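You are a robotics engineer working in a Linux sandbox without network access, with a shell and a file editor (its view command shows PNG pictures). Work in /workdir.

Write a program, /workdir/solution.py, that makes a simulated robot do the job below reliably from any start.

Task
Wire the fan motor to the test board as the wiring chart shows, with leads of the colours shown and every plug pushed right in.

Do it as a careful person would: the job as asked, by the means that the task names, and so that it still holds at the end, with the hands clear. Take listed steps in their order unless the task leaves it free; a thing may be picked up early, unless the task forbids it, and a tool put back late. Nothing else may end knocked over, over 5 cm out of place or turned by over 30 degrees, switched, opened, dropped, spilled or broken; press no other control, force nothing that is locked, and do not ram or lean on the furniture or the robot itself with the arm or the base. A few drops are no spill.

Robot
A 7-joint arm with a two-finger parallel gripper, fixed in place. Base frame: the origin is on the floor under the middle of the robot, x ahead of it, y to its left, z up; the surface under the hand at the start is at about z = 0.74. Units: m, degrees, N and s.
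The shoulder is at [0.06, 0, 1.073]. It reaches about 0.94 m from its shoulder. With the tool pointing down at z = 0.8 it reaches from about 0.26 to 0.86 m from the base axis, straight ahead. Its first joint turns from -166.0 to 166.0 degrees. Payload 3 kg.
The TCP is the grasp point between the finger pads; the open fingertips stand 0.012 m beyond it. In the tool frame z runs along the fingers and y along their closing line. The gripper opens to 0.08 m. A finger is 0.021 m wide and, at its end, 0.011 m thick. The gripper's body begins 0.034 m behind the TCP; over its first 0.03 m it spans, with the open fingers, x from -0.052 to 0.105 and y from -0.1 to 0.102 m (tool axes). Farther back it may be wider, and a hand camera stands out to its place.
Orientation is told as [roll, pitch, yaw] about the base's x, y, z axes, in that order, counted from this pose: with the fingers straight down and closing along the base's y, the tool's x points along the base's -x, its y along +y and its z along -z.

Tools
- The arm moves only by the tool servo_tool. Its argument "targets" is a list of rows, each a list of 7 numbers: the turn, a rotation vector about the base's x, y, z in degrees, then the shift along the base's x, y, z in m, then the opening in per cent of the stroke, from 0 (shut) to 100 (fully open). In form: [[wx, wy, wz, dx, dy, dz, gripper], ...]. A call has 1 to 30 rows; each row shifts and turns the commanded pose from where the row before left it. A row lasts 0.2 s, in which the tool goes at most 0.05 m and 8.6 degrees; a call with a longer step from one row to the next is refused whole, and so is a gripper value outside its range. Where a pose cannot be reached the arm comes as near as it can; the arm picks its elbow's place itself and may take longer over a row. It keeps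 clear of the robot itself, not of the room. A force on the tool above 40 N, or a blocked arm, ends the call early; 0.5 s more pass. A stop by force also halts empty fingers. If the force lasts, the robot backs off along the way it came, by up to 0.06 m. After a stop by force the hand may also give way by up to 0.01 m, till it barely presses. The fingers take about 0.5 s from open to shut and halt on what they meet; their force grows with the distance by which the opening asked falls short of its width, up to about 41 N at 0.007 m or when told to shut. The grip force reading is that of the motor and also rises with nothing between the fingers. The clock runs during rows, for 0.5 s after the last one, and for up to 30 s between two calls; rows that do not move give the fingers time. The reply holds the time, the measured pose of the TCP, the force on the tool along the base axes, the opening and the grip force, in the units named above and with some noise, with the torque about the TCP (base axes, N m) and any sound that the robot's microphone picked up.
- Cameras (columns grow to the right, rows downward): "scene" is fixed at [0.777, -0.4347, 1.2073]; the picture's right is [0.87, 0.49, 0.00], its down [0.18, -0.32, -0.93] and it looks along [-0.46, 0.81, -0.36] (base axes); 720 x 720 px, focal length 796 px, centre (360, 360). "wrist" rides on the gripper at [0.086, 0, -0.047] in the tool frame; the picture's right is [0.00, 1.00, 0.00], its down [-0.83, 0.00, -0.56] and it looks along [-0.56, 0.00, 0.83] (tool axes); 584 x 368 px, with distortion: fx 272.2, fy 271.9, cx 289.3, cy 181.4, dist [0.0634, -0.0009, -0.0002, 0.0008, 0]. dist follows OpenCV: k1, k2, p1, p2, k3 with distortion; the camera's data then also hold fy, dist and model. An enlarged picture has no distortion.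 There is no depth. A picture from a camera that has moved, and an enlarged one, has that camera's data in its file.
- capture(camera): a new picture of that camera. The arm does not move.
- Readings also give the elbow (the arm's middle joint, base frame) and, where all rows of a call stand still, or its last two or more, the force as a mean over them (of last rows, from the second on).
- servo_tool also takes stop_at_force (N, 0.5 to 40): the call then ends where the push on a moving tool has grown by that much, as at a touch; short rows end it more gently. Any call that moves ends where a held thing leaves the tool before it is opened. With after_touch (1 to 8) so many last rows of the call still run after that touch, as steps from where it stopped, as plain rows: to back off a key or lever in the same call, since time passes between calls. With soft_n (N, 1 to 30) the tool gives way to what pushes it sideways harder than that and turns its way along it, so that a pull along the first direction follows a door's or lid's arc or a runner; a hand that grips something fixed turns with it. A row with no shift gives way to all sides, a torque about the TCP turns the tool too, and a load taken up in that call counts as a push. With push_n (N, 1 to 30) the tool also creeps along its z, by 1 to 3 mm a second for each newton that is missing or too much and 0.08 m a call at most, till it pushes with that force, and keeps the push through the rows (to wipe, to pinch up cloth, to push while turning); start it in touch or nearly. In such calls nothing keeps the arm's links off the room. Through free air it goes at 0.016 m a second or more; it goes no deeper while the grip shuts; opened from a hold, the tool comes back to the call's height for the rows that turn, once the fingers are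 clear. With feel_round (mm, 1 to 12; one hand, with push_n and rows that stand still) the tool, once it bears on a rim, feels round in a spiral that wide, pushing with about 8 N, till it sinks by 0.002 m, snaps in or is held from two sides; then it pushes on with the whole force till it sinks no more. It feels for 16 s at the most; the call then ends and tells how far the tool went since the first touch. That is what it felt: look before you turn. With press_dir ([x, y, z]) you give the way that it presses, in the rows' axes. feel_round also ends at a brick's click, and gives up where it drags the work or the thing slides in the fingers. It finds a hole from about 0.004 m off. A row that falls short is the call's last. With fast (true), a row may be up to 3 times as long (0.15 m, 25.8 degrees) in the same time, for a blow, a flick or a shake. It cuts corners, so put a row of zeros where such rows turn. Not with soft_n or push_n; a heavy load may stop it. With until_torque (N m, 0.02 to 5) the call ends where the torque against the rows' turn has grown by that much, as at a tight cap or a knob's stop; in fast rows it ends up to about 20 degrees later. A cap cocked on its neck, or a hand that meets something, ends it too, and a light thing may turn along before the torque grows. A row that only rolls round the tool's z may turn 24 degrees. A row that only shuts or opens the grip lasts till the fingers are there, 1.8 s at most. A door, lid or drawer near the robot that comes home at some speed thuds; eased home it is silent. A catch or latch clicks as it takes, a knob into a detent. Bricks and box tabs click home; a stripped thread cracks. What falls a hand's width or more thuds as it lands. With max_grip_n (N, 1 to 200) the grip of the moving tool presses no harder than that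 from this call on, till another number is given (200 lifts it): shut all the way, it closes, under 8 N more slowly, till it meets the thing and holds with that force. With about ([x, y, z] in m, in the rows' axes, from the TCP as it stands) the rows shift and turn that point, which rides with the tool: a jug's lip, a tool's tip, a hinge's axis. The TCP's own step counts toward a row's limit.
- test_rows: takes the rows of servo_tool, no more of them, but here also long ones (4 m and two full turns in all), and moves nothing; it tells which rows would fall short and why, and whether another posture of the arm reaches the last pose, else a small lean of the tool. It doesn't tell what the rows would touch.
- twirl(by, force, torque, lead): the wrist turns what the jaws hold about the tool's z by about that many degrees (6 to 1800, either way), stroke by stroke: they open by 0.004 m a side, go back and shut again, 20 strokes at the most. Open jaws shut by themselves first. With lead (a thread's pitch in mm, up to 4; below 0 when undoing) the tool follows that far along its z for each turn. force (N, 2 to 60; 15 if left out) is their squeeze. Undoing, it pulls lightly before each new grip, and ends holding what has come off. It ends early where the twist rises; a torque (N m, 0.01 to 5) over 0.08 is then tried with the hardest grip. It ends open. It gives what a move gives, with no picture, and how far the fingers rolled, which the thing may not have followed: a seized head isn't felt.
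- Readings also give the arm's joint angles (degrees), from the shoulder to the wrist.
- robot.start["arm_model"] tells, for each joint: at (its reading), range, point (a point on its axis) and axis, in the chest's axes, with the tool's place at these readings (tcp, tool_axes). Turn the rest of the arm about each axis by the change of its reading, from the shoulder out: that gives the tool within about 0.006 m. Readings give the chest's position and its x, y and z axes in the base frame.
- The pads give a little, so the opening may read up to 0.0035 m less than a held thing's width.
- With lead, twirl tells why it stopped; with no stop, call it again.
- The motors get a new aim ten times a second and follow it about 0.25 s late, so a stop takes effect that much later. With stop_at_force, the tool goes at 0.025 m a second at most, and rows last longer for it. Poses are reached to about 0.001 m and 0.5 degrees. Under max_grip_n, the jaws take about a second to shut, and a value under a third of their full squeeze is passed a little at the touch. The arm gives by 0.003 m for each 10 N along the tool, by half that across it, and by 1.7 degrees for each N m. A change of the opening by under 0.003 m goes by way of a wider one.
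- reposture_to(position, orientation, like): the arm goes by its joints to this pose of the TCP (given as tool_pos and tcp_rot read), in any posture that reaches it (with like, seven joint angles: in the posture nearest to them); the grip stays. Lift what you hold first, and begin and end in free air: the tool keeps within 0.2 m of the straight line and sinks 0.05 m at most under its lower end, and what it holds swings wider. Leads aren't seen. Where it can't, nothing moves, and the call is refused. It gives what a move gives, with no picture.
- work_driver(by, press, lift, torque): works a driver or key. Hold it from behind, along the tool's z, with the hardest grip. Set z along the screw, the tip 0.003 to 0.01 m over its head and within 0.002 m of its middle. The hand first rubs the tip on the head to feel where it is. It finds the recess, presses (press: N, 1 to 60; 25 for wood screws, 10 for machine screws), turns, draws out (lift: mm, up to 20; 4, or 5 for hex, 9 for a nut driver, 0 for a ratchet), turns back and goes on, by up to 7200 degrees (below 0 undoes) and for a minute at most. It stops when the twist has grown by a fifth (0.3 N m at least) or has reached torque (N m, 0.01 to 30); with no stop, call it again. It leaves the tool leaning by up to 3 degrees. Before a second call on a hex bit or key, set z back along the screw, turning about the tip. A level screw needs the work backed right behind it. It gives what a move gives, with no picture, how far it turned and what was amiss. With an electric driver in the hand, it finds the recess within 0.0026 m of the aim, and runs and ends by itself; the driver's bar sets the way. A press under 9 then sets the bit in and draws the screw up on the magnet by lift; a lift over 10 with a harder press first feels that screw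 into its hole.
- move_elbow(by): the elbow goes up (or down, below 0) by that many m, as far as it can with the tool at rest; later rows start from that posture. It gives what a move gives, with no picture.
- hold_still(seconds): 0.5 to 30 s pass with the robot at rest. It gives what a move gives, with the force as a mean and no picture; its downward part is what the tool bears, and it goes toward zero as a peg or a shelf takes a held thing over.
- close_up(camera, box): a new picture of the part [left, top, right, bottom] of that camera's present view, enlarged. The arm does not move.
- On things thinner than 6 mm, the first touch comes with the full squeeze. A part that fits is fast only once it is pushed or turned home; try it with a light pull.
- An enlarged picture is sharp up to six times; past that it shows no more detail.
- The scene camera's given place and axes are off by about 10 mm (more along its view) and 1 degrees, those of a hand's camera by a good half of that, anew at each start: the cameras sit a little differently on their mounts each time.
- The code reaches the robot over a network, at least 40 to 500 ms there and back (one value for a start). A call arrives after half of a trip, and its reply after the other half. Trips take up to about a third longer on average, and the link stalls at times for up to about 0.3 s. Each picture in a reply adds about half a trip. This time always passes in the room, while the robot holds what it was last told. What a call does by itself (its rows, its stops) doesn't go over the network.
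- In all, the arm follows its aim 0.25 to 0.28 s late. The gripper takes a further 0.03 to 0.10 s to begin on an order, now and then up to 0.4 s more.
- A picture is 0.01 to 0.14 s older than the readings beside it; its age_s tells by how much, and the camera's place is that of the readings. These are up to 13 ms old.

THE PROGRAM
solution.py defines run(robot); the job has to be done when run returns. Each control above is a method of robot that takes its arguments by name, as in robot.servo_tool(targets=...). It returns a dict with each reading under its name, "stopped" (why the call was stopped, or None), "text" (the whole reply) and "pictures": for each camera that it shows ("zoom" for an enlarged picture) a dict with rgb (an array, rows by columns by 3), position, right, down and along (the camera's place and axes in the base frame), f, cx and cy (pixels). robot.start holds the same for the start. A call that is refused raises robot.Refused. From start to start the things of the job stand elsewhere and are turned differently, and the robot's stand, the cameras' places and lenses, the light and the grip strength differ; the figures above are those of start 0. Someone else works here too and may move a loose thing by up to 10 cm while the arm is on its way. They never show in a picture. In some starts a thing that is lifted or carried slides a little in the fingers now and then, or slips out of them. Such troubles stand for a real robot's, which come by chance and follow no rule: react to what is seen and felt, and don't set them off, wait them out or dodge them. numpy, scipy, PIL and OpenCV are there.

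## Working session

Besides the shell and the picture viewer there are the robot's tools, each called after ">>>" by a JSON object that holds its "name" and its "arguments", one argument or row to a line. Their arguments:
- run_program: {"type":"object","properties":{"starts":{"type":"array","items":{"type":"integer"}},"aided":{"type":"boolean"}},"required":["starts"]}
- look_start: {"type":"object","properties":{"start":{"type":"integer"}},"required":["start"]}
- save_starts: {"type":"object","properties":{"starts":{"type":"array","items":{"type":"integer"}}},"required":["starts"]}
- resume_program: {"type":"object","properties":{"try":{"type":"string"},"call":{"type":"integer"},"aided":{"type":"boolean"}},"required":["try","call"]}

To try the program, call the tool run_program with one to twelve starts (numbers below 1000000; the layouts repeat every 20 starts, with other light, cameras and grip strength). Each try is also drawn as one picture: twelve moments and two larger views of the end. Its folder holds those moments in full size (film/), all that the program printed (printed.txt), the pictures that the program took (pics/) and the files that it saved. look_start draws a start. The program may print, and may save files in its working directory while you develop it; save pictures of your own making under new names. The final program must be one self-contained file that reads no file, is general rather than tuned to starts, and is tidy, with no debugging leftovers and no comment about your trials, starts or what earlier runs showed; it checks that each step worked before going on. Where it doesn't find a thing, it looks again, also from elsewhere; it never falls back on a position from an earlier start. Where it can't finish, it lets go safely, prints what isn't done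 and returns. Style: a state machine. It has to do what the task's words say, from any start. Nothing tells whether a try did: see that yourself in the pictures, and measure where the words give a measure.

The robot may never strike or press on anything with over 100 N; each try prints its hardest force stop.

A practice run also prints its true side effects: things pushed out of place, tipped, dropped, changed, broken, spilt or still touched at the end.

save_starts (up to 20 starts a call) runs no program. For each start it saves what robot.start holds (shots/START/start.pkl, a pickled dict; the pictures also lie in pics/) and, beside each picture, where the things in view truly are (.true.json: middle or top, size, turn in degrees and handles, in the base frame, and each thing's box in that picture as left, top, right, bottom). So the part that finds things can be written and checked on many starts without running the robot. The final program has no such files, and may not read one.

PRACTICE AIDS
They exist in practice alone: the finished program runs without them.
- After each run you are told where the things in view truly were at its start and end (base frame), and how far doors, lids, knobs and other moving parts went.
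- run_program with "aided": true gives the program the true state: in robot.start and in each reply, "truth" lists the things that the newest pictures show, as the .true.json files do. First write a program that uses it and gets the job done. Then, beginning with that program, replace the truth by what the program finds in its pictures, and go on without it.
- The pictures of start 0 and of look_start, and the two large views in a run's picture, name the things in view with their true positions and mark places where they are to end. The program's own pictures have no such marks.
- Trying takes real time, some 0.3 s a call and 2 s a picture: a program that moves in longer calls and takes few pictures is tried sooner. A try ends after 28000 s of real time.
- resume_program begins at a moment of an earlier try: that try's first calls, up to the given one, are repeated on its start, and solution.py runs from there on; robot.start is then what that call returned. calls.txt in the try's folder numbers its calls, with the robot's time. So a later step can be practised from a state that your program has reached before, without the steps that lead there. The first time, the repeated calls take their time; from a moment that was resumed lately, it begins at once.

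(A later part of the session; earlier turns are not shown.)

```bash
cd /workdir; cat src/50_grips.py src/60_order.py
```

```text
# ---------------------------------------------------------------- room for the hand

def standing_points(first, second):
    """Points on things that stand up from the bench, by stereo between two views side by side."""
    cell, middle = 0.001, (first.position + second.position) / 2
    base = (second.position - first.position) * (1, 1, 0)
    across, down = unit(base) * cell, np.cross(UP, unit(base)) * cell
    corner = middle * (1, 1, 0) + (0.08, 0, 0) - 300 * across - 200 * down
    flats = []
    for view in (first, second):
        picture = np.dstack([np.log(view.rgb + 8.0) * 46, view.paint[..., 3] - view.paint[..., :2].max(2)])
        flats.append(cv2.warpPerspective(picture, view.homography(corner, across, down), (600, 400),
                                         flags=cv2.INTER_LINEAR | cv2.WARP_INVERSE_MAP))
    left, right = [np.clip(128 + 3 * (flat - cv2.GaussianBlur(flat, (0, 0), 6))[..., :3], 0, 255).astype(np.uint8)
                   for flat in flats]
    matcher = cv2.StereoSGBM_create(-6, 48, 5, 600, 2400, 1, 31, 15, 150, 1, cv2.STEREO_SGBM_MODE_HH)
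    shift = matcher.compute(left, right) / 16 * cell
    edges = np.abs(cv2.Sobel(cv2.GaussianBlur(flats[0][..., 1], (0, 0), 1.0), -1, 1, 0)) > 8
    counts = cv2.erode(np.minimum(flats[0][..., 3], flats[1][..., 3]), np.ones((7, 7))) > 0.7
    rows, cols = np.nonzero(edges & counts & (shift > 0))
    ground = corner + cols[:, None] * across + rows[:, None] * down
    share = shift[rows, cols] / (shift[rows, cols] + np.linalg.norm(base))
    points = ground + (first.position - ground) * share[:, None]
    beside = (points[:, 1] > 0.035) | (points[:, 1] < -0.56)
    return points[beside & (points[:, 2] > 0.018) & (points[:, 0] < 0.03)]


class Relief:
    """How high the solid things stand over each spot of the bench."""

    CELL = 0.002
    CORNER = np.array([-0.5, -0.85])

    def __init__(self, sockets, standing, seated, loose):
        self.heights = np.zeros((350, 600), np.float32)
        self.add(standing + 0.004 * UP, 0.012)
        ends = sockets[max(sockets)][0][1] - 0.028, sockets[1][0][1] + 0.025
        for front, top in ((-0.003, BOARD_HEIGHT + 0.003), (0.032, 0.25)):
            (row, first), (_, last) = self.cells(np.array([[front, y] for y in ends]))
            self.heights[row:, first:last] = top
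        for plug in seated:
            self.add(plug.at(np.arange(-BODY_LENGTH, 0, 0.002)) + 0.007 * UP, 0.008)
            self.add(plug.at(np.arange(-TAIL_LENGTH, 0, 0.002)) + 0.003 * UP, 0.004)
        for plug in loose:
            self.add(plug.at(np.arange(-BODY_LENGTH, -0.003, 0.002)) + 0.001 * UP, 0.004)
            self.add(plug.at(np.arange(-TAIL_LENGTH + 0.004, PIN_LENGTH - 0.002, 0.002)), 0.0)

    def cells(self, points):
        cells = np.round((points[..., :2] - self.CORNER) / self.CELL).astype(int)
        return np.clip(cells, 0, np.array(self.heights.shape) - 1)

    def add(self, points, radius):
        layer = np.zeros_like(self.heights)
        np.maximum.at(layer, tuple(self.cells(points).T), points[:, 2])
        disc = cv2.getStructuringElement(cv2.MORPH_ELLIPSE, (2 * round(radius / self.CELL) + 1,) * 2)
        self.heights = np.maximum(self.heights, cv2.dilate(layer, disc))

    def clearance(self, pose, gap):
        points = pose[0] + hand_points(round(gap, 3)) @ pose[1].T
        return (points[:, 2] - self.heights[tuple(self.cells(points).T)]).min()


@functools.cache
def hand_points(gap):
    """Points on the underside of the hand, in the tool's axes."""
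    def plate(xs, ys, z):
        return [(x, y, z) for x in np.linspace(*xs, int(np.ptp(xs) / 0.004) + 2)
                for y in np.linspace(*ys, int(np.ptp(ys) / 0.004) + 2)]

    points = plate((-0.021, 0.021), (-0.095, 0.095), -0.034) + plate((-0.029, 0.029), (-0.101, 0.101), -0.05)
    points += plate((-0.052, -0.029), (-0.022, 0.022), -0.047) + plate((0.03, 0.105), (-0.024, 0.024), -0.046)
    for side, z in itertools.product((1, -1), np.linspace(FINGER_TIP, -0.034, 7)):
        outer = gap / 2 + FINGER_THICK + 0.35 * (FINGER_TIP - z)
        points += plate((-FINGER_HALF, FINGER_HALF), (side * gap / 2, side * outer), z)
    return np.array(points)


Hold = collections.namedtuple("Hold", "purpose cost point direction radius")
Grip = collections.namedtuple("Grip", "cost hold pose gap entry")


def holds(plug, views):
    """Where to take a lead: by the plug to plug it in, or by the plug or the cable to lay it aside first."""
    yield Hold("plug in", 0.0, plug.at(-GRIP_BACK), plug.axis, PLUG_RADIUS)
    yield Hold("plug in", 0.7, plug.at(-GRIP_BACK - 0.005), plug.axis, PLUG_RADIUS)
    for cost, point in ((2.5, plug.middle), (2.7, plug.at(-0.002))):
        yield Hold("lay aside", cost, point, plug.axis * np.copysign(1, plug.axis[0]), PLUG_RADIUS)
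    *_, (paths, costs) = follow_cable(views, plug, 24)
    path = paths[costs.argmin()]
    for k in range(3, 24, 2):
        along = unit((path[k - 1] - path[k + 1]) * (1, 1, 0))
        yield Hold("lay aside", 3.0 + 0.06 * k, path[k], along * np.copysign(1, along[0]), CABLE_RADIUS)


def pose_over(point, axes, tip_height):
    """The pose whose fingers pass the point and end at this height."""
    height = tip_height - FINGER_TIP * axes[2, 2] + FINGER_HALF * abs(axes[2, 0])
    return point + axes[:, 2] * (height - point[2]) / axes[2, 2], axes


def stiffness(cables):
    """How hard it is to bend cables aside at these points: hardest right behind a seated plug."""
    return (cables[:, 2] > 0.026) / (0.012 + (-TAIL_LENGTH - cables[:, 0]).clip(0))


def way_in(over, cables, relief):
    """The best pose at the height of this one for the shut fingers to come down between the cables."""
    position, axes = over
    level = np.column_stack([np.cross(axes[:, 1], UP), axes[:, 1]])
    tips = position + FINGER_TIP * axes[:, 2]
    cables = cables[cables[:, 2] > tips[2]]
    spots = ((cables - tips) @ level)[:, None]
    steps = np.array(list(itertools.product(np.arange(-0.036, 0.037, 0.003), repeat=2)))
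    room = (np.abs(spots - steps) - (FINGER_HALF, FINGER_THICK)).max(2).min(0, initial=1.0)
    crossed = (np.abs(spots - steps / 2) < np.abs(steps) / 2 + (FINGER_HALF, 0.0)).all(2)
    costs = 25 * np.linalg.norm(steps * (1.0, 1.3), axis=1) + 4 * ramp(-room, -0.005, 0.001) ** 2
    costs += 3 * (crossed * np.abs(spots[..., 1]) * stiffness(cables)[:, None]).max(0, initial=0.0)
    for k in np.argsort(costs)[:60]:
        way = [moved(over, share * level @ steps[k]) for share in (1.0, 0.5)]
        if all(relief.clearance(pose, 0.0) > 0.0 for pose in way):
            return way[0], costs[k]
    return over, np.inf


def grip_options(hold, cables):
    """Ways to set the fingers round a hold, as (cost, pose, gap): turned, leaning, and more or less open."""
    point, rise = hold.point, np.degrees(np.arcsin(hold.direction[2]))
    for turn, lean in itertools.product((0, 8, -8, 16, -16, 24, -24), (6, 11, 16)):
        yaw = wrap(bearing(hold.direction) + turn)
        axes = attitude(yaw, -lean - rise)
        awkward = (turn / 18) ** 2 + ((lean - 6) / 12) ** 2 + (yaw / 75) ** 4 + (rise / 25) ** 2
        awkward += 3 * ramp(-point[0], 0.24, 0.31)
        ahead, aside, above = ((cables - point) @ np.column_stack([heading(yaw), heading(yaw + 90), UP])).T
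        beside = np.abs(ahead + above.clip(0) * np.tan(np.radians(lean))) < FINGER_HALF + 0.003
        for margin in (0.006, 0.004, 0.0025):
            gap = 2 * (hold.radius + margin) + 0.024 * abs(np.sin(np.radians(turn)))
            pressed = (gap / 2 + FINGER_THICK + 0.002 + 0.25 * above.clip(0) - np.abs(aside)).clip(0) * beside
            on_cable = ((pressed > 0) & (above < 0.003)).sum() > 3
            pinched = beside & (np.abs(aside) < gap / 2) & (above > 0.009 - 2 * hold.radius) & (above < 0.011)
            cost = (hold.cost + awkward + 150 * (0.006 - margin) + on_cable * (0.4 + (lean / 10) ** 2)
                    + 2.5 * ramp(pinched.sum(), 3, 25) + (pressed * stiffness(cables)).max(initial=0.0))
            tips = max(point[2] + hold.radius - 0.011, 0.0042 if on_cable else hold.radius / 6)
            if abs(yaw) < 110 and not (on_cable and hold.radius == CABLE_RADIUS):
                yield cost, pose_over(point, axes, tips), gap


def plan_grip(hold, relief, cables, best):
    """The best grip on a hold for which the hand has room, if it beats the best so far."""
    off_line = np.cross(cables - hold.point, hold.direction)
    cables = cables[np.linalg.norm(off_line * (0.6, 0.6, 1.0), axis=1) > 0.0045]
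    for cost, pose, gap in sorted(grip_options(hold, cables), key=lambda option: option[0]):
        if cost < best.cost and relief.clearance(pose, gap + 0.002) >= 0.0:
            entry, detour = way_in(pose_over(hold.point, pose[1], hold.point[2] + hold.radius + 0.003), cables, relief)
            if cost + detour < best.cost:
                best = Grip(cost + detour, hold, pose, gap, entry)
    return best


def free_place(pose, ahead, clutter, relief, anchor):
    """The best pose near this one to lay down a plug that lies some way ahead of the hand; its cable must reach."""
    def cost(position):
        apart = (clutter - position)[:, :2] @ pose[1][:2, :2] / (0.035, 0.022)
        hand = position - ahead
        crowd = np.log1p(np.exp(-(apart ** 2).sum(1)).sum()) + 10 * (relief.clearance((hand, pose[1]), 0.03) < 0)
        strain = 8 * ramp(abs(position[1] - anchor[1]), 0.18, 0.33) + 4 * ramp(-hand[0], 0.22, 0.3)
        return crowd + strain + 10 * abs(position[1] - pose[0][1])

    rows = np.clip(pose[0][1] + np.arange(-0.12, 0.121, 0.015), -0.52, -0.01)
    places = [np.array([x, y, pose[0][2]]) for x in (-0.11, -0.135, -0.16) for y in rows]
    return min(places, key=cost) - ahead, pose[1]


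def landing(views, wire, sockets):
    """The socket for a hanging lead's held plug, and how its other plug should lie: on a clear spot near its own."""
    cell, corner = 0.002, np.array([-0.30, -0.62, 0.004])
    crowds = []
    for view in views:
        grid = view.homography(corner, heading(0) * cell, heading(90) * cell)
        flat = cv2.warpPerspective(view.paint, grid, (146, 360), flags=cv2.INTER_LINEAR | cv2.WARP_INVERSE_MAP)
        leads = flat[..., :3].max(2)
        crowd = leads + 4 * cv2.morphologyEx(leads, cv2.MORPH_OPEN, np.ones((5, 5))) + 0.5 * (1 - flat[..., 3])
        crowds.append(cv2.GaussianBlur(crowd, (0, 0), 0.026 / cell, sigmaY=0.017 / cell))
    y, x = np.mgrid[:360, :146] * cell + corner[1::-1, None, None]
    common = 9 * np.min(crowds, 0) + 0.3 * ((x + 0.14) / 0.06) ** 2
    common[(x < -0.22) | (x > -0.085) | (y < -0.54) | (y > 0.015)] = np.inf
    choices = []
    for first, second in (wire.ends, wire.ends[::-1]):
        here, there = sockets[first][0][1], sockets[second][0][1]
        costs = common + 1.2 * np.exp(-((y - here) / 0.035) ** 2) + 0.5 * ((y - here) * (there - here) < 0)
        costs += ((y - there) / 0.22) ** 2 + 3 * ramp(np.hypot(x + TAIL_LENGTH, y - here), 0.17, 0.30)
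        best = np.unravel_index(costs.argmin(), costs.shape)
        axis = unit(np.array([1.0, 3 * (y[best] - here), 0.0]))
        nose = np.array([x[best], y[best], PLUG_RADIUS]) + axis * BODY_LENGTH / 2
        choices.append((costs[best], first, Plug(wire.colour, nose, axis)))
    return min(choices)[1:]


# ---------------------------------------------------------------- the order of work

def hanging_cable(first, second):
    """Roughly where a cable runs, seen from above, between plugs in two sockets."""
    t = np.linspace(0, 1, 60)[:, None]
    reach = 0.5 * CABLE_LENGTH * (1 - (np.linalg.norm(first - second) / CABLE_LENGTH) ** 2) ** 0.8
    return first + (second - first) * t * t * (3 - 2 * t) - heading(0) * (TAIL_LENGTH + 4 * reach * t * (1 - t))


def likely_leads(plugs):
    """The loose plugs in groups that seem to belong to one lead each: alike in colour, and side by side."""
    def doubt(pair):
        apart = pair[0].nose - pair[1].nose
        return np.linalg.norm(apart) + 2 * abs(apart @ (pair[0].axis + pair[1].axis))

    leads, left = [], list(plugs)
    for a, b in sorted(itertools.combinations(plugs, 2), key=doubt):
        if a.colour == b.colour and a in left and b in left:
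            leads.append((a, b))
            left = [plug for plug in left if plug not in (a, b)]
    return leads + [(plug,) for plug in left]


def rank_moves(leads, wires, sockets):
    """Each way to go on, as (cost, plug, wire). The cost is for the loose plugs that finished cables will cover."""
    @functools.cache
    def covers(wire, lead):
        path = hanging_cable(*[sockets[n][0] for n in wire.ends])
        harms = []
        for plug in lead:
            apart = np.linalg.norm((path - plug.middle)[:, :2], axis=1).min()
            harms.append(np.exp(-(apart / 0.02) ** 2) * (1 + ramp(-plug.middle[0], 0.08, 0.13))
                         + np.exp(-(apart / 0.04) ** 2) * 1.5 * ramp(plug.middle[0], -0.08, -0.055))
        crossings = sum(np.linalg.norm((path - plug.at(-0.1))[:, :2], axis=1).min() < 0.03 for plug in lead)
        return (np.mean(harms) + min(harms) + 0.15 * crossings) * (1.5 if lead[0].colour == "black" else 1.0)

    def moves(leads, wires):
        for lead, wire in itertools.product(leads, wires):
            if lead[0].colour == wire.colour:
                others = leads - {lead}
                yield least(others, wires - {wire}) + sum(covers(wire, other) for other in others), lead, wire

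    @functools.cache
    def least(leads, wires):
        return min((move[0] for move in moves(leads, wires)), default=0.0)

    return [(cost + 0.3 * abs(plug.middle[1] - sockets[wire.ends[0]][0][1]), plug, wire)
            for cost, lead, wire in moves(frozenset(leads), frozenset(wires)) for plug in lead]
```

```bash
cd /workdir; sed -n 1,420p src/70_job.py
```

```text
# ---------------------------------------------------------------- the job

class Job:
    """A state machine: each state is a method that returns the next one, or raises Trouble."""

    MOST_SETBACKS = 30
    REST = np.array([-0.16, -0.26, 0.40]), attitude(0, 0)

    def __init__(self, robot):
        self.arm = Arm(robot)
        self.eye = Eye(self.arm)
        self.sockets, self.wires, self.standing, self.views = {}, [], np.zeros((0, 3)), []
        self.seated, self.free_ends, self.loose, self.tried, self.unpressed = {}, {}, [], [], []
        self.wire = self.socket = self.plug = self.grip = self.held = self.laid = None
        self.fallback, self.setbacks = self.find_board, 0

    def run(self):
        state = self.find_board
        while state:
            try:
                state = state()
            except (Trouble, self.arm.robot.Refused) as trouble:
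                print(f"Setback: {trouble}.")
                self.setbacks += 1
                state = self.recover if self.setbacks <= self.MOST_SETBACKS + 2 else self.report

    # ---- getting to know the place

    def find_board(self):
        self.sockets = measure_board(self.arm, self.eye)
        return self.read_chart

    def read_chart(self):
        """Read the chart from one place after another, till two readings agree."""
        self.fallback, readings = self.read_chart, []
        for x, y in itertools.product((-0.24, -0.30), (-0.18, -0.25, -0.11)):
            wires = read_wires(self.look_from(x, y, 0.36, -50, (92, 50, 492, 300) if x > -0.27 else FRAME))
            if wires and wires in readings:
                self.wires = wires
                return self.find_neighbours
            readings.append(wires)
        raise Trouble("the chart could not be read")

    def find_neighbours(self):
        """Measure the things that stand to the left and right of the leads."""
        self.fallback = self.survey
        for y in (0.01, -0.60):
            pair = [self.look_from(-0.21, y + aside, 0.26, 12) for aside in (0.0, 0.05)]
            self.standing = np.vstack([self.standing, standing_points(*pair)])
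        return self.survey

    def survey(self):
        """See that the seated plugs are still in, and find the loose ones; look again if one is missing."""
        self.views = []
        for sweep in range(2):
            self.views += self.look_along_bench(self.setbacks + sweep)
            self.check_seated()
            wanted = collections.Counter(wire.colour for wire in self.wires for n in wire.ends if n not in self.seated)
            found = find_plugs(self.views, self.seated.values(), self.loose)
            missing = wanted - collections.Counter(plug.colour for plug in found if plug.score > 0.5)
            if not missing:
                break
        if not wanted:
            return self.press_again if self.unpressed else self.withdraw
        strangers = self.unclaimed()
        self.loose = [plug for colour, count in wanted.items()
                      for plug in [plug for plug in found if plug.colour == colour][:count]]
        for socket, expected in self.free_ends.items():
            plugs = [plug for plug in self.unclaimed() if plug.colour == expected.colour]
            self.free_ends[socket] = other_end(self.cable_views(), self.seated[self.partner(socket)], expected,
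                                               plugs, strangers, not missing[expected.colour]) or expected
        return self.choose

    # ---- taking hold

    def choose(self):
        """Pick the next plug, its wire and the grip. A begun lead comes first; at worst it is begun anew."""
        moves = [(0.0, plug, self.wire_at(socket)) for socket, plug in self.free_ends.items() if plug in self.loose]
        moves += [(5.5, self.seated[self.partner(socket)], self.wire_at(socket)) for socket in self.free_ends]
        begun = {plug.colour for plug in self.free_ends.values()}
        wires = [wire for wire in self.wires if not set(wire.ends) & set(self.seated)]
        moves += [(10.0 + cost + 3 * ramp(-plug.score, -0.6, -0.3), plug, wire) for cost, plug, wire in
                  rank_moves(likely_leads(self.unclaimed()), wires, self.sockets) if plug.colour not in begun]
        least, grip_for = np.inf, functools.cache(self.best_grip)
        for cost, plug, wire in sorted(moves, key=lambda move: move[0]):
            if cost < least and cost + grip_for(plug).cost < least:
                least, self.plug, self.wire, self.grip = cost + grip_for(plug).cost, plug, wire, grip_for(plug)
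        if least == np.inf:
            raise Trouble("no plug that is still wanted was seen within reach")
        return self.approach

    def approach(self):
        """Stand over the plug and see that it is still there, unless it has now been found there twice."""
        hold, entry = self.grip.hold, self.grip.entry
        first_try = all(np.linalg.norm(point - hold.point) > 0.012 for point in self.tried)
        self.tried.append(hold.point)
        self.arm.move(moved(entry, max(0.105 - entry[0][2], 0.04) * UP), gap=STROKE, rest=2)
        if np.linalg.norm((self.arm.pose[0] - entry[0])[:2]) > 0.012:
            raise Trouble("the hand did not get over the plug")
        if first_try and self.plug.is_gone([self.eye.look()], -0.024, -0.002):
            raise Trouble("the plug is no longer where it was")
        return self.reach

    def reach(self):
        """Come down between the cables with the fingers shut, open them over the hold, and go down round it."""
        arm, grip = self.arm, self.grip
        arm.move(moved(grip.entry, max(0.078 - grip.entry[0][2], 0.015) * UP), gap=0.0, rest=2)
        arm.creep(arm.allowing_lag(grip.entry), 5.0)
        if arm.pose[0][2] > grip.entry[0][2] + 0.005:
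            raise Trouble("the hand met something on its way down")
        over = moved(grip.pose, (grip.entry[0][2] - grip.pose[0][2]) * UP)
        if np.linalg.norm((over[0] - arm.pose[0])[:2]) > 0.003:
            arm.creep(arm.allowing_lag(over), 6.0)
        arm.move(gap=grip.gap, rest=1)
        if np.linalg.norm(arm.force) > 7.0:
            raise Trouble("the fingers have no room to open")
        for _ in range(2):
            error = (over[0] - arm.pose[0]) * (1, 1, 0)
            if np.linalg.norm(error) > 0.0012:
                arm.move(moved(arm.aim, 0.7 * error.clip(-0.005, 0.005)), rest=1)
        arm.creep(arm.allowing_lag(grip.pose), 4.0, step=0.0022)
        if arm.pose[0][2] > pose_over(grip.hold.point, grip.pose[1], max(grip.hold.point[2] - 0.0005, 0.004))[0][2]:
            raise Trouble("the fingers did not get down round the lead")
        return self.take

    def take(self):
        """Close the fingers, and note how the plug lies in them or before them."""
        arm, hold = self.arm, self.grip.hold
        if arm.force[2] > 2.0:
            arm.move(moved(arm.aim, 0.0003 * (arm.force[2] - 1.0) * UP), rest=1)
        arm.shut()
        if not (self.holding() if hold.radius == PLUG_RADIUS else arm.opening > SHUT):
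            arm.move(gap=self.grip.gap, rest=1)
            raise Trouble("the fingers did not close on what they should")
        position, axes = arm.pose
        middle, axis = (self.plug.middle - position) @ axes * (1, 0, 1), unit(self.plug.axis @ axes * (1, 0, 1))
        if hold.radius == CABLE_RADIUS:
            axis = unit(middle * (1, 0, 0))
            middle = axis * np.linalg.norm(self.plug.middle - position)
        self.held = Plug(self.plug.colour, middle + axis * BODY_LENGTH / 2, axis)
        if self.plug in self.seated.values():
            return self.unplug
        if hold.purpose == "lay aside":
            self.setbacks += 1
            return self.put_down
        return self.carry if set(self.wire.ends) & set(self.seated) else self.lift

    def unplug(self):
        """Pull a begun lead out again: lifting it will bring up its other plug, wherever that lies."""
        self.socket, = set(self.wire.ends) & set(self.seated)
        del self.seated[self.socket], self.free_ends[self.partner(self.socket)]
        self.setbacks += 1
        self.draw_back()
        self.check_hold()
        return self.lift

    # ---- bringing a plug to its socket

    def lift(self):
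        """Draw the whole lead up till it hangs free. The pin dips, so that cables slide off it; or else the tail."""
        (x, y, _), axes = self.arm.aim
        yaw = bearing(-axes[:, 0])
        self.tow(moved(self.arm.aim, 0.02 * UP))
        for x, pitch in ((min(x, -0.10), 28), (-0.09, -32)):
            top = np.array([x, y, 0.32]), attitude(yaw / 2, pitch)
            if self.draw((np.array([x, y, 0.12]), attitude(yaw, pitch)), top):
                self.tow((np.array([x, y, HANGING + 0.04]), attitude(0, -12)))
                self.arm.unwind(HANGING + 0.1, 50)
                return self.lay
            self.check_hold()
        raise Trouble("the lead caught on something")

    def lay(self):
        """Lower the hanging lead so that its other plug lies down on a clear spot, pointing at the board."""
        arm, views = self.arm, []
        middle = np.mean([self.sockets[n][0][1] for n in self.wire.ends])
        for aside in np.array([0.05, -0.05]) * np.sign(arm.aim[0][1] - middle):
            arm.glide((np.array([-0.19, middle + aside, HANGING + 0.06]), attitude(0, 10)))
            views.append(self.eye.look((132, 0, 452, 200)))
        self.check_hold()
        self.socket, self.laid = landing(views, self.wire, self.sockets)
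        touch = self.laid.at(-0.02) * (1, 1, 0) + (0.042, 0.0, HANGING), attitude(0, -6)
        arm.glide(moved(touch, 0.05 * UP))
        over = self.pose_for_nose(-PIN_LENGTH - 0.013, 0.028)
        far = moved(touch, -0.12 * self.laid.axis - 0.14 * UP)
        arm.move(touch, far, between(far, over, 0.75), step=0.02)
        self.tow(over)
        return self.insert

    def carry(self):
        """Bring a lead's second plug over to its socket: the farther, the higher, to keep the cable off the others."""
        (x, y, _), axes = self.arm.aim
        self.socket, = set(self.wire.ends) - set(self.seated)
        over = self.pose_for_nose(-PIN_LENGTH - 0.013, 0.028)
        height = over[0][2] + min(0.02 + 0.5 * abs(over[0][1] - y), 0.13)
        self.tow(moved(self.arm.aim, 0.02 * UP), (np.array([min(x, -0.10), y, height]), axes),
                 (np.array([min(x, -0.10), over[0][1], height]), over[1]), over)
        return self.insert

    def insert(self):
        """Set the pin before its socket and push it in gently. If it meets the rim, feel for the hole."""
        arm = self.arm
        for depth in (-0.014, -0.009):
            arm.creep(self.pose_for_nose(depth - PIN_LENGTH), 6.0)
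            self.check_hold()
        if arm.distance_to(self.pose_for_nose(-0.009 - PIN_LENGTH)) > 0.008:
            raise Trouble(f"the plug did not get to socket {self.socket}")
        arm.creep(arm.allowing_lag(self.pose_for_nose(-0.004 - PIN_LENGTH)), 6.0)
        arm.snapped = False
        arm.move(arm.allowing_lag(self.pose_for_nose(0.003)), step=0.005, stop_at_force=7.0)
        self.check_hold()
        if self.depth() < -0.011:
            arm.feel_round(self.inward())
        return self.push_home

    def push_home(self):
        """Push till the plug snaps home. Failing that, feel round once more, then take it farther back."""
        arm = self.arm
        for remedy in (self.feel_again, self.grip_farther_back, None):
            self.check_hold()
            arm.move(arm.pose, rest=1)
            arm.move(moved(arm.aim, 0.02 * self.inward()), step=0.002, stop_at_force=21.0)
            if arm.snapped:
                return self.release
            if remedy:
                remedy()
        raise Trouble(f"the plug did not go home in socket {self.socket}")

    def release(self):
        self.seated[self.socket], self.held = Plug(self.plug.colour, self.sockets[self.socket][0], self.inward()), None
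        if not self.free_ends.pop(self.socket, None):
            self.free_ends[self.partner(self.socket)] = self.laid
        self.loose = [plug for plug in self.loose if plug is not self.plug]
        self.unpressed = sorted(self.seated)
        self.leave_socket()
        return self.survey

    # ---- mending and ending

    def recover(self):
        """Put down what is held, ease the hand out from among the leads, and take a new look."""
        arm = self.arm
        if self.held and arm.opening > SHUT:
            return self.put_down
        self.held = None
        arm.move(arm.pose, rest=1)
        arm.creep(moved(arm.aim, max(0.09 - arm.aim[0][2], 0.0) * UP), 6.0)
        return self.fallback if self.setbacks <= self.MOST_SETBACKS else self.withdraw

    def put_down(self):
        """Lay the held plug on a free part of the bench, pointing at the board as far as the wrist allows."""
        arm, held = self.arm, self.held
        self.draw_back()
        position, axes = arm.pose
        yaw = np.clip(bearing(-axes[:, 0]) - bearing(axes @ held.axis), -85, 85)
        axes = attitude(yaw, np.clip(-np.degrees(np.arctan2(held.axis[2], abs(held.axis[0]))), -16, 16))
        ahead = axes @ held.middle * (1, 1, 0)
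        anchor = next((self.seated[n].nose for n in self.wire.ends if n in self.seated), position)
        clutter = cable_points(self.views, np.array([-0.135, position[1], 0.0]), 0.14)
        place = free_place(pose_over(position * (1, 1, 0), axes, 0.002), ahead, clutter, self.relief(self.plug), anchor)
        height = np.clip(position[2], 0.07, 0.12) + 0.8 * np.linalg.norm(ahead)
        if not self.draw(moved(arm.aim, (height - position[2]) * UP),
                         moved(place, (height - place[0][2]) * UP + ahead / 3)):
            place = pose_over(arm.pose[0] * (1, 1, 0), arm.pose[1], 0.002)
        arm.creep(moved(place, 0.03 * UP), 4.0, step=0.015)
        arm.creep(place, 4.0, step=0.003)
        arm.move(gap=0.024, rest=1)
        for socket, plug in self.free_ends.items():
            if plug is self.plug:
                self.free_ends[socket] = Plug(plug.colour, arm.pose[0] + axes @ held.nose, axes @ held.axis)
        self.loose, self.held = [plug for plug in self.loose if plug is not self.plug], None
        return self.recover

    def press_again(self):
        """A tug on a cable can draw a plug out a little, so push each one home once more."""
        arm = self.arm
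        place, yaw = self.sockets[self.unpressed.pop()]
        grip = place - 0.022 * heading(yaw) + 0.008 * UP, attitude(yaw, -6)
        arm.move(moved(grip, 0.045 * UP), gap=0.022, rest=2)
        arm.creep(arm.allowing_lag(moved(grip, 0.022 * UP)), 4.0)
        if arm.creep(arm.allowing_lag(grip), 4.0):
            arm.shut()
            if self.holding():
                arm.move(moved(arm.aim, 0.016 * heading(yaw)), step=0.002, stop_at_force=21.0)
        self.leave_socket()
        return self.press_again if self.unpressed else self.survey

    def withdraw(self):
        self.rise(0.2)
        if self.sockets:
            self.arm.move(self.REST, gap=STROKE)
        return self.report

    def report(self):
        if not self.wires:
            print("Not done: no lead is plugged in, since the board or the chart could not be made out.")
        for colour, ends in self.wires:
            if not set(ends) <= set(self.seated):
                print(f"Not done: the {colour} lead from socket {ends[0]} to socket {ends[1]}.")

    # ---- small steps

    def rise(self, height):
        if self.arm.aim[0][2] < height:
            self.arm.move(moved(self.arm.aim, (height - self.arm.aim[0][2]) * UP))

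    def look_from(self, x, y, height, pitch, box=FRAME):
        self.rise(0.11)
        self.arm.move(pose_for_camera((x, y, height), attitude(0, pitch)), gap=STROKE, rest=3)
        return self.eye.look(box)

    def look_along_bench(self, variant):
        """Views from a zigzag of places over the leads; the next variant takes the opposite corners."""
        stations = [((-0.16, y, 0.26, 14), (-0.28, y, 0.27, 19))[(k + variant) % 2]
                    for k, y in enumerate(np.linspace(-0.60, 0.06, 7))]
        self.rise(0.11)
        self.arm.unwind(0.38, 35)
        views = [self.look_from(*station) for station in stations[::1 if self.arm.pose[0][1] < -0.27 else -1]]
        discount_tape(views)
        return views

    def draw(self, *poses):
        """Draw a lead through some poses, gently enough not to pull a plug out. False if it catches."""
        return all(self.arm.creep(pose, 4.0, step=0.015, most=5.5) and self.arm.opening > SHUT for pose in poses)

    def tow(self, *poses):
        free = self.draw(*poses)
        self.check_hold()
        if not free:
            raise Trouble("the lead caught on something")

    def draw_back(self):
        """Draw the held plug straight back from the board till its pin is free."""
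        if self.arm.pose[0][0] > -0.045:
            self.arm.creep(moved(self.arm.pose, (-0.047 - self.arm.pose[0][0], 0, 0)), 25.0)

    def feel_again(self):
        self.arm.move(self.arm.pose, rest=1)
        self.arm.feel_round(self.inward())

    def grip_farther_back(self):
        if self.depth() > -0.011:
            self.arm.move(self.arm.pose, rest=1)
            self.arm.move(gap=0.02, rest=1)
            self.arm.move(moved(self.arm.aim, -0.006 * self.inward()), rest=1)
            self.arm.shut()

    def leave_socket(self):
        self.arm.move(self.arm.pose, step=0.003, rest=2)
        self.arm.move(gap=0.022, rest=1)
        self.arm.move(moved(self.arm.aim, (-0.004, 0, 0.0)), moved(self.arm.aim, (-0.012, 0, 0.05)))

    # ---- checks and measures

    def check_seated(self):
        for socket, plug in list(self.seated.items()):
            if plug.is_gone(self.views, -0.036, -0.012):
                print(f"The plug has come out of socket {socket}.")
                del self.seated[socket]
                if not self.free_ends.pop(self.partner(socket), None):
                    self.free_ends[socket] = plug

    def check_hold(self):
        if not self.holding():
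            raise Trouble("the plug slipped from the fingers")

    def holding(self):
        return 0.009 < self.arm.opening < 0.0128

    def best_grip(self, plug):
        """The cheapest grip on a plug's lead; a place that was tried before costs more."""
        relief, views, best = self.relief(plug), self.cable_views(), Grip(np.inf, *[None] * 4)
        for hold in itertools.islice(holds(plug, views), None if plug in self.loose else 2):
            tries = sum(np.linalg.norm(point - hold.point) < 0.008 for point in self.tried)
            hold = hold._replace(cost=hold.cost + 1.6 * tries)
            if hold.cost < best.cost:
                best = plan_grip(hold, relief, cable_points(views, hold.point, 0.056), best)
        return best

    def cable_views(self):
        return [view.without([*self.loose, *self.seated.values()]) for view in self.views]

    def relief(self, besides):
        return Relief(self.sockets, self.standing, set(self.seated.values()) - {besides}, set(self.loose) - {besides})

    def unclaimed(self):
        return [plug for plug in self.loose if plug not in self.free_ends.values()]

    def wire_at(self, socket):
        return next(wire for wire in self.wires if socket in wire.ends)

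    def partner(self, socket):
        return sum(self.wire_at(socket).ends) - socket

    def inward(self):
        return heading(self.sockets[self.socket][1])

    def pose_for_nose(self, depth, raised=0.0):
        """The hand's pose that sets the held plug square to its socket, with its nose this far in."""
        place, yaw = self.sockets[self.socket]
        axes = attitude(yaw, -np.degrees(np.arctan2(self.held.axis[2], -self.held.axis[0])))
        return place + depth * self.inward() + raised * UP - axes @ self.held.nose, axes

    def depth(self):
        position, axes = self.arm.pose
        return (position + axes @ self.held.nose - self.sockets[self.socket][0]) @ self.inward()


def run(robot):
    Job(robot).run()
```

```bash
cd /workdir; sed -n '421,$p' src/70_job.py; cat dev/hook.py dev/chaos.py
```

```text
# ---- development only
def _hook():
    import pickle, time, builtins
    np.set_printoptions(precision=4, suppress=True, linewidth=200)
    log = open('log.txt', 'w'); jl = open('joints.txt', 'w'); t0 = time.time(); ctx = {'n': 0}
    def say(*a):
        builtins.print(*a, file=log, flush=True)
    globals()['print'] = lambda *a: (say('!!', *a), builtins.print(*a) if str(a[0]).startswith('Not') else None)
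    move = Arm.move
    def logged(self, *poses, **k):
        p0 = self.pose[0]; ok = move(self, *poses, **k); r = self.reply
        if k.get('stop_at_force') == 21.0: ctx['trav'] = round(float(self.pose[0][0] - p0[0]) * 1000, 1)
        if not ok and not r['stopped']: say('!! # SHORT'); say('   ', r['text'][200:600].replace('\n', ' '))
        if r['stopped'] and 'limit' in r['stopped']: say('!! HARD', r['stopped'][15:80])
        if not ctx.get('loud') and r.get('heard'): say('!! heard', r['heard'])
        if 'pop' in str(r.get('heard')) or 'thud' in str(r.get('heard')): say('!! heard', r['heard'])
        jl.write('%d %s %s\n' % (ctx['n'], (self.pose[0] * 1000).round(), np.round(r['joint angles']))); jl.flush()
        if ctx.get('loud') or not ok:
            e = Rotation.from_matrix(self.pose[1] @ TOOL_DOWN).as_euler('xyz', degrees=True)
            say('   t%.0f' % r['time'], 'p', (self.pose[0] * 1000).round(1), 'aim-p', ((self.aim[0] - self.pose[0]) * 1000).round(1), e.round(1), 'F', self.force.round(1), 'op', r['opening'], r['grasp_force'], r.get('heard', ''), (r['stopped'] or '')[:70])
        return ok
    Arm.move = logged
    feel = Arm.feel_round
    def felt(self, d):
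        feel(self, d); say('!! # F')
    Arm.feel_round = felt
    unwind = Arm.unwind
    def unw(self, p, d):
        j = self.reply['joint angles']; unwind(self, p, d)
        if j is not self.reply['joint angles']: say('!! UNWIND', np.round(j), np.round(self.reply['joint angles']))
    Arm.unwind = unw
    jc = joining_costs
    def jcl(*a):
        c = jc(*a); say('!! # ends', np.sort(c)[:3].round(1).clip(0, 99)); return c
    globals()['joining_costs'] = jcl
    look = Eye.look
    def seen(self, *a):
        v = look(self, *a); ctx['views'].append(dict(v.__dict__)); return v
    Eye.look = seen
    def wrap_state(name):
        f = getattr(Job, name)
        def g(self):
            ctx['views'] = []; ctx['trav'] = None; ctx['loud'] = name not in ('survey', 'find_board', 'find_neighbours', 'read_chart'); ctx['n'] += 1
            say('== %d %s t=%.0f real=%.0f' % (ctx['n'], name, self.arm.reply['time'], time.time() - t0))
            try:
                return f(self)
            finally:
                P = lambda p: None if p is None else (p.colour, p.nose, p.axis, p.score)
                if name == 'survey':
                    say('   ', ' '.join('%s%.2f(%d,%d,%d;%d)' % (p.colour[0], p.score, *(p.middle * 1000), bearing(p.axis)) for p in self.loose))
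                    say('!! #', ' '.join('B%d(%d,%d,%d;%d)%s' % (k, *(p.middle * 1000), bearing(p.axis), '' if p in self.loose else '?') for k, p in self.free_ends.items())) if self.free_ends else None
                if name in ('insert', 'push_home') and self.held: say('!! depth', self.depth(), 'snap' if self.arm.snapped else '')
                if name == 'press_again': say('!! # P%d' % (len(self.unpressed) + 1), ctx.get('trav'))
                if name == 'lay' and self.laid: say('!! # land', self.socket, (self.laid.middle * 1000).round(), round(bearing(self.laid.axis)))
                if name == 'withdraw':
                    out = []
                    for k, p in sorted(self.seated.items()):
                        f2 = fit_plug([v.without([q for q in self.seated.values() if q is not p]) for v in self.views], p)
                        out.append('%d%s%.1f(%.1f)' % (k, p.colour[0], f2.score, (f2.nose - p.nose)[0] * 1000))
                    say('!! END', len(self.seated), ' '.join(out))
                if name == 'choose' and self.grip and self.grip.pose:
                    gr = self.grip
                    say('   ', self.plug.colour, (self.plug.middle * 1000).round(), 'yaw %.0f' % bearing(self.plug.axis), '->', self.wire.ends, 'cost %.2f gap %.3f' % (gr.cost, gr.gap), Rotation.from_matrix(gr.pose[1] @ TOOL_DOWN).as_euler('xyz', degrees=True).round(), (gr.pose[0] * 1000).round(1), 'entry', ((gr.entry[0] - gr.pose[0]) * 1000).round(), gr.hold.purpose, gr.hold.cost)
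                if ctx['views'] and name != 'find_board':
                    pickle.dump(dict(origin=self.arm.frame.origin, axes=self.arm.frame.axes, sockets=self.sockets, views=ctx['views'], standing=self.standing, loose=[P(p) for p in self.loose], seated={k: P(p) for k, p in self.seated.items()}, leads=[], free_ends={k: P(p) for k, p in self.free_ends.items()}, laid=P(self.laid), held=P(self.held), plug=P(self.plug), socket=self.socket, mount=self.eye.mount, wires=[(w.colour, *w.ends) for w in self.wires]), open('s%03d_%s.pkl' % (ctx['n'], name), 'wb'))
        setattr(Job, name, g)
    Job.MOST_SETBACKS = 12
    for name in STATES:
        if hasattr(Job, name): wrap_state(name)
STATES = 'find_board read_chart find_neighbours survey choose approach reach take unplug press_again lift lay carry insert push_home release put_down withdraw inspect press'.split()
_hook()


def _chaos():
    import sys
    st = {'on': None, 'n': 0, 'unplug': 0, 'press': 0}
    base_holds = holds
    choose = Job.choose
    def ch(self):
        if st['on'] is None:
            st['on'] = any(p.colour == 'yellow' and np.linalg.norm(p.middle[:2] - (-0.132, -0.445)) < 0.006 for p in self.loose)
        globals()['holds'] = base_holds
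        if st['on']:
            st['n'] += 1
            want = {1: 3.0 + 0.08 * 13, 2: 3.0 + 0.08 * 5, 3: 2.7}.get(st['n'])
            if want:
                globals()['holds'] = lambda p, v: (h for h in base_holds(p, v) if abs(h.cost - want) < 1e-6)
            if st['n'] == 4:
                try:
                    self.arm.move(self.REST, rest=1)
                    j = list(self.arm.reply['joint angles']); j[0] += 100; j[2] -= 100
                    self.arm.robot.reposture_to(position=list(map(float, self.arm.reply['tool_pos'])), orientation=list(map(float, self.arm.reply['tcp_rot'])), like=list(map(float, j)))
                    self.arm.move(rest=2); print('# wound', np.round(self.arm.reply['joint angles']))
                    self.arm.unwind(self.REST)
                except Exception as e:
                    print('# wind failed', repr(e))
            if self.free_ends and len(self.seated) == 3 and not st['unplug']:
                st['unplug'] = 1
                self.loose = [p for p in self.loose if p not in self.free_ends.values()]
            if len(self.seated) == 13 and not st['press']:
                st['press'] = 1; self.arm.popped = True
        return choose(self)
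    Job.choose = ch
_chaos()
```

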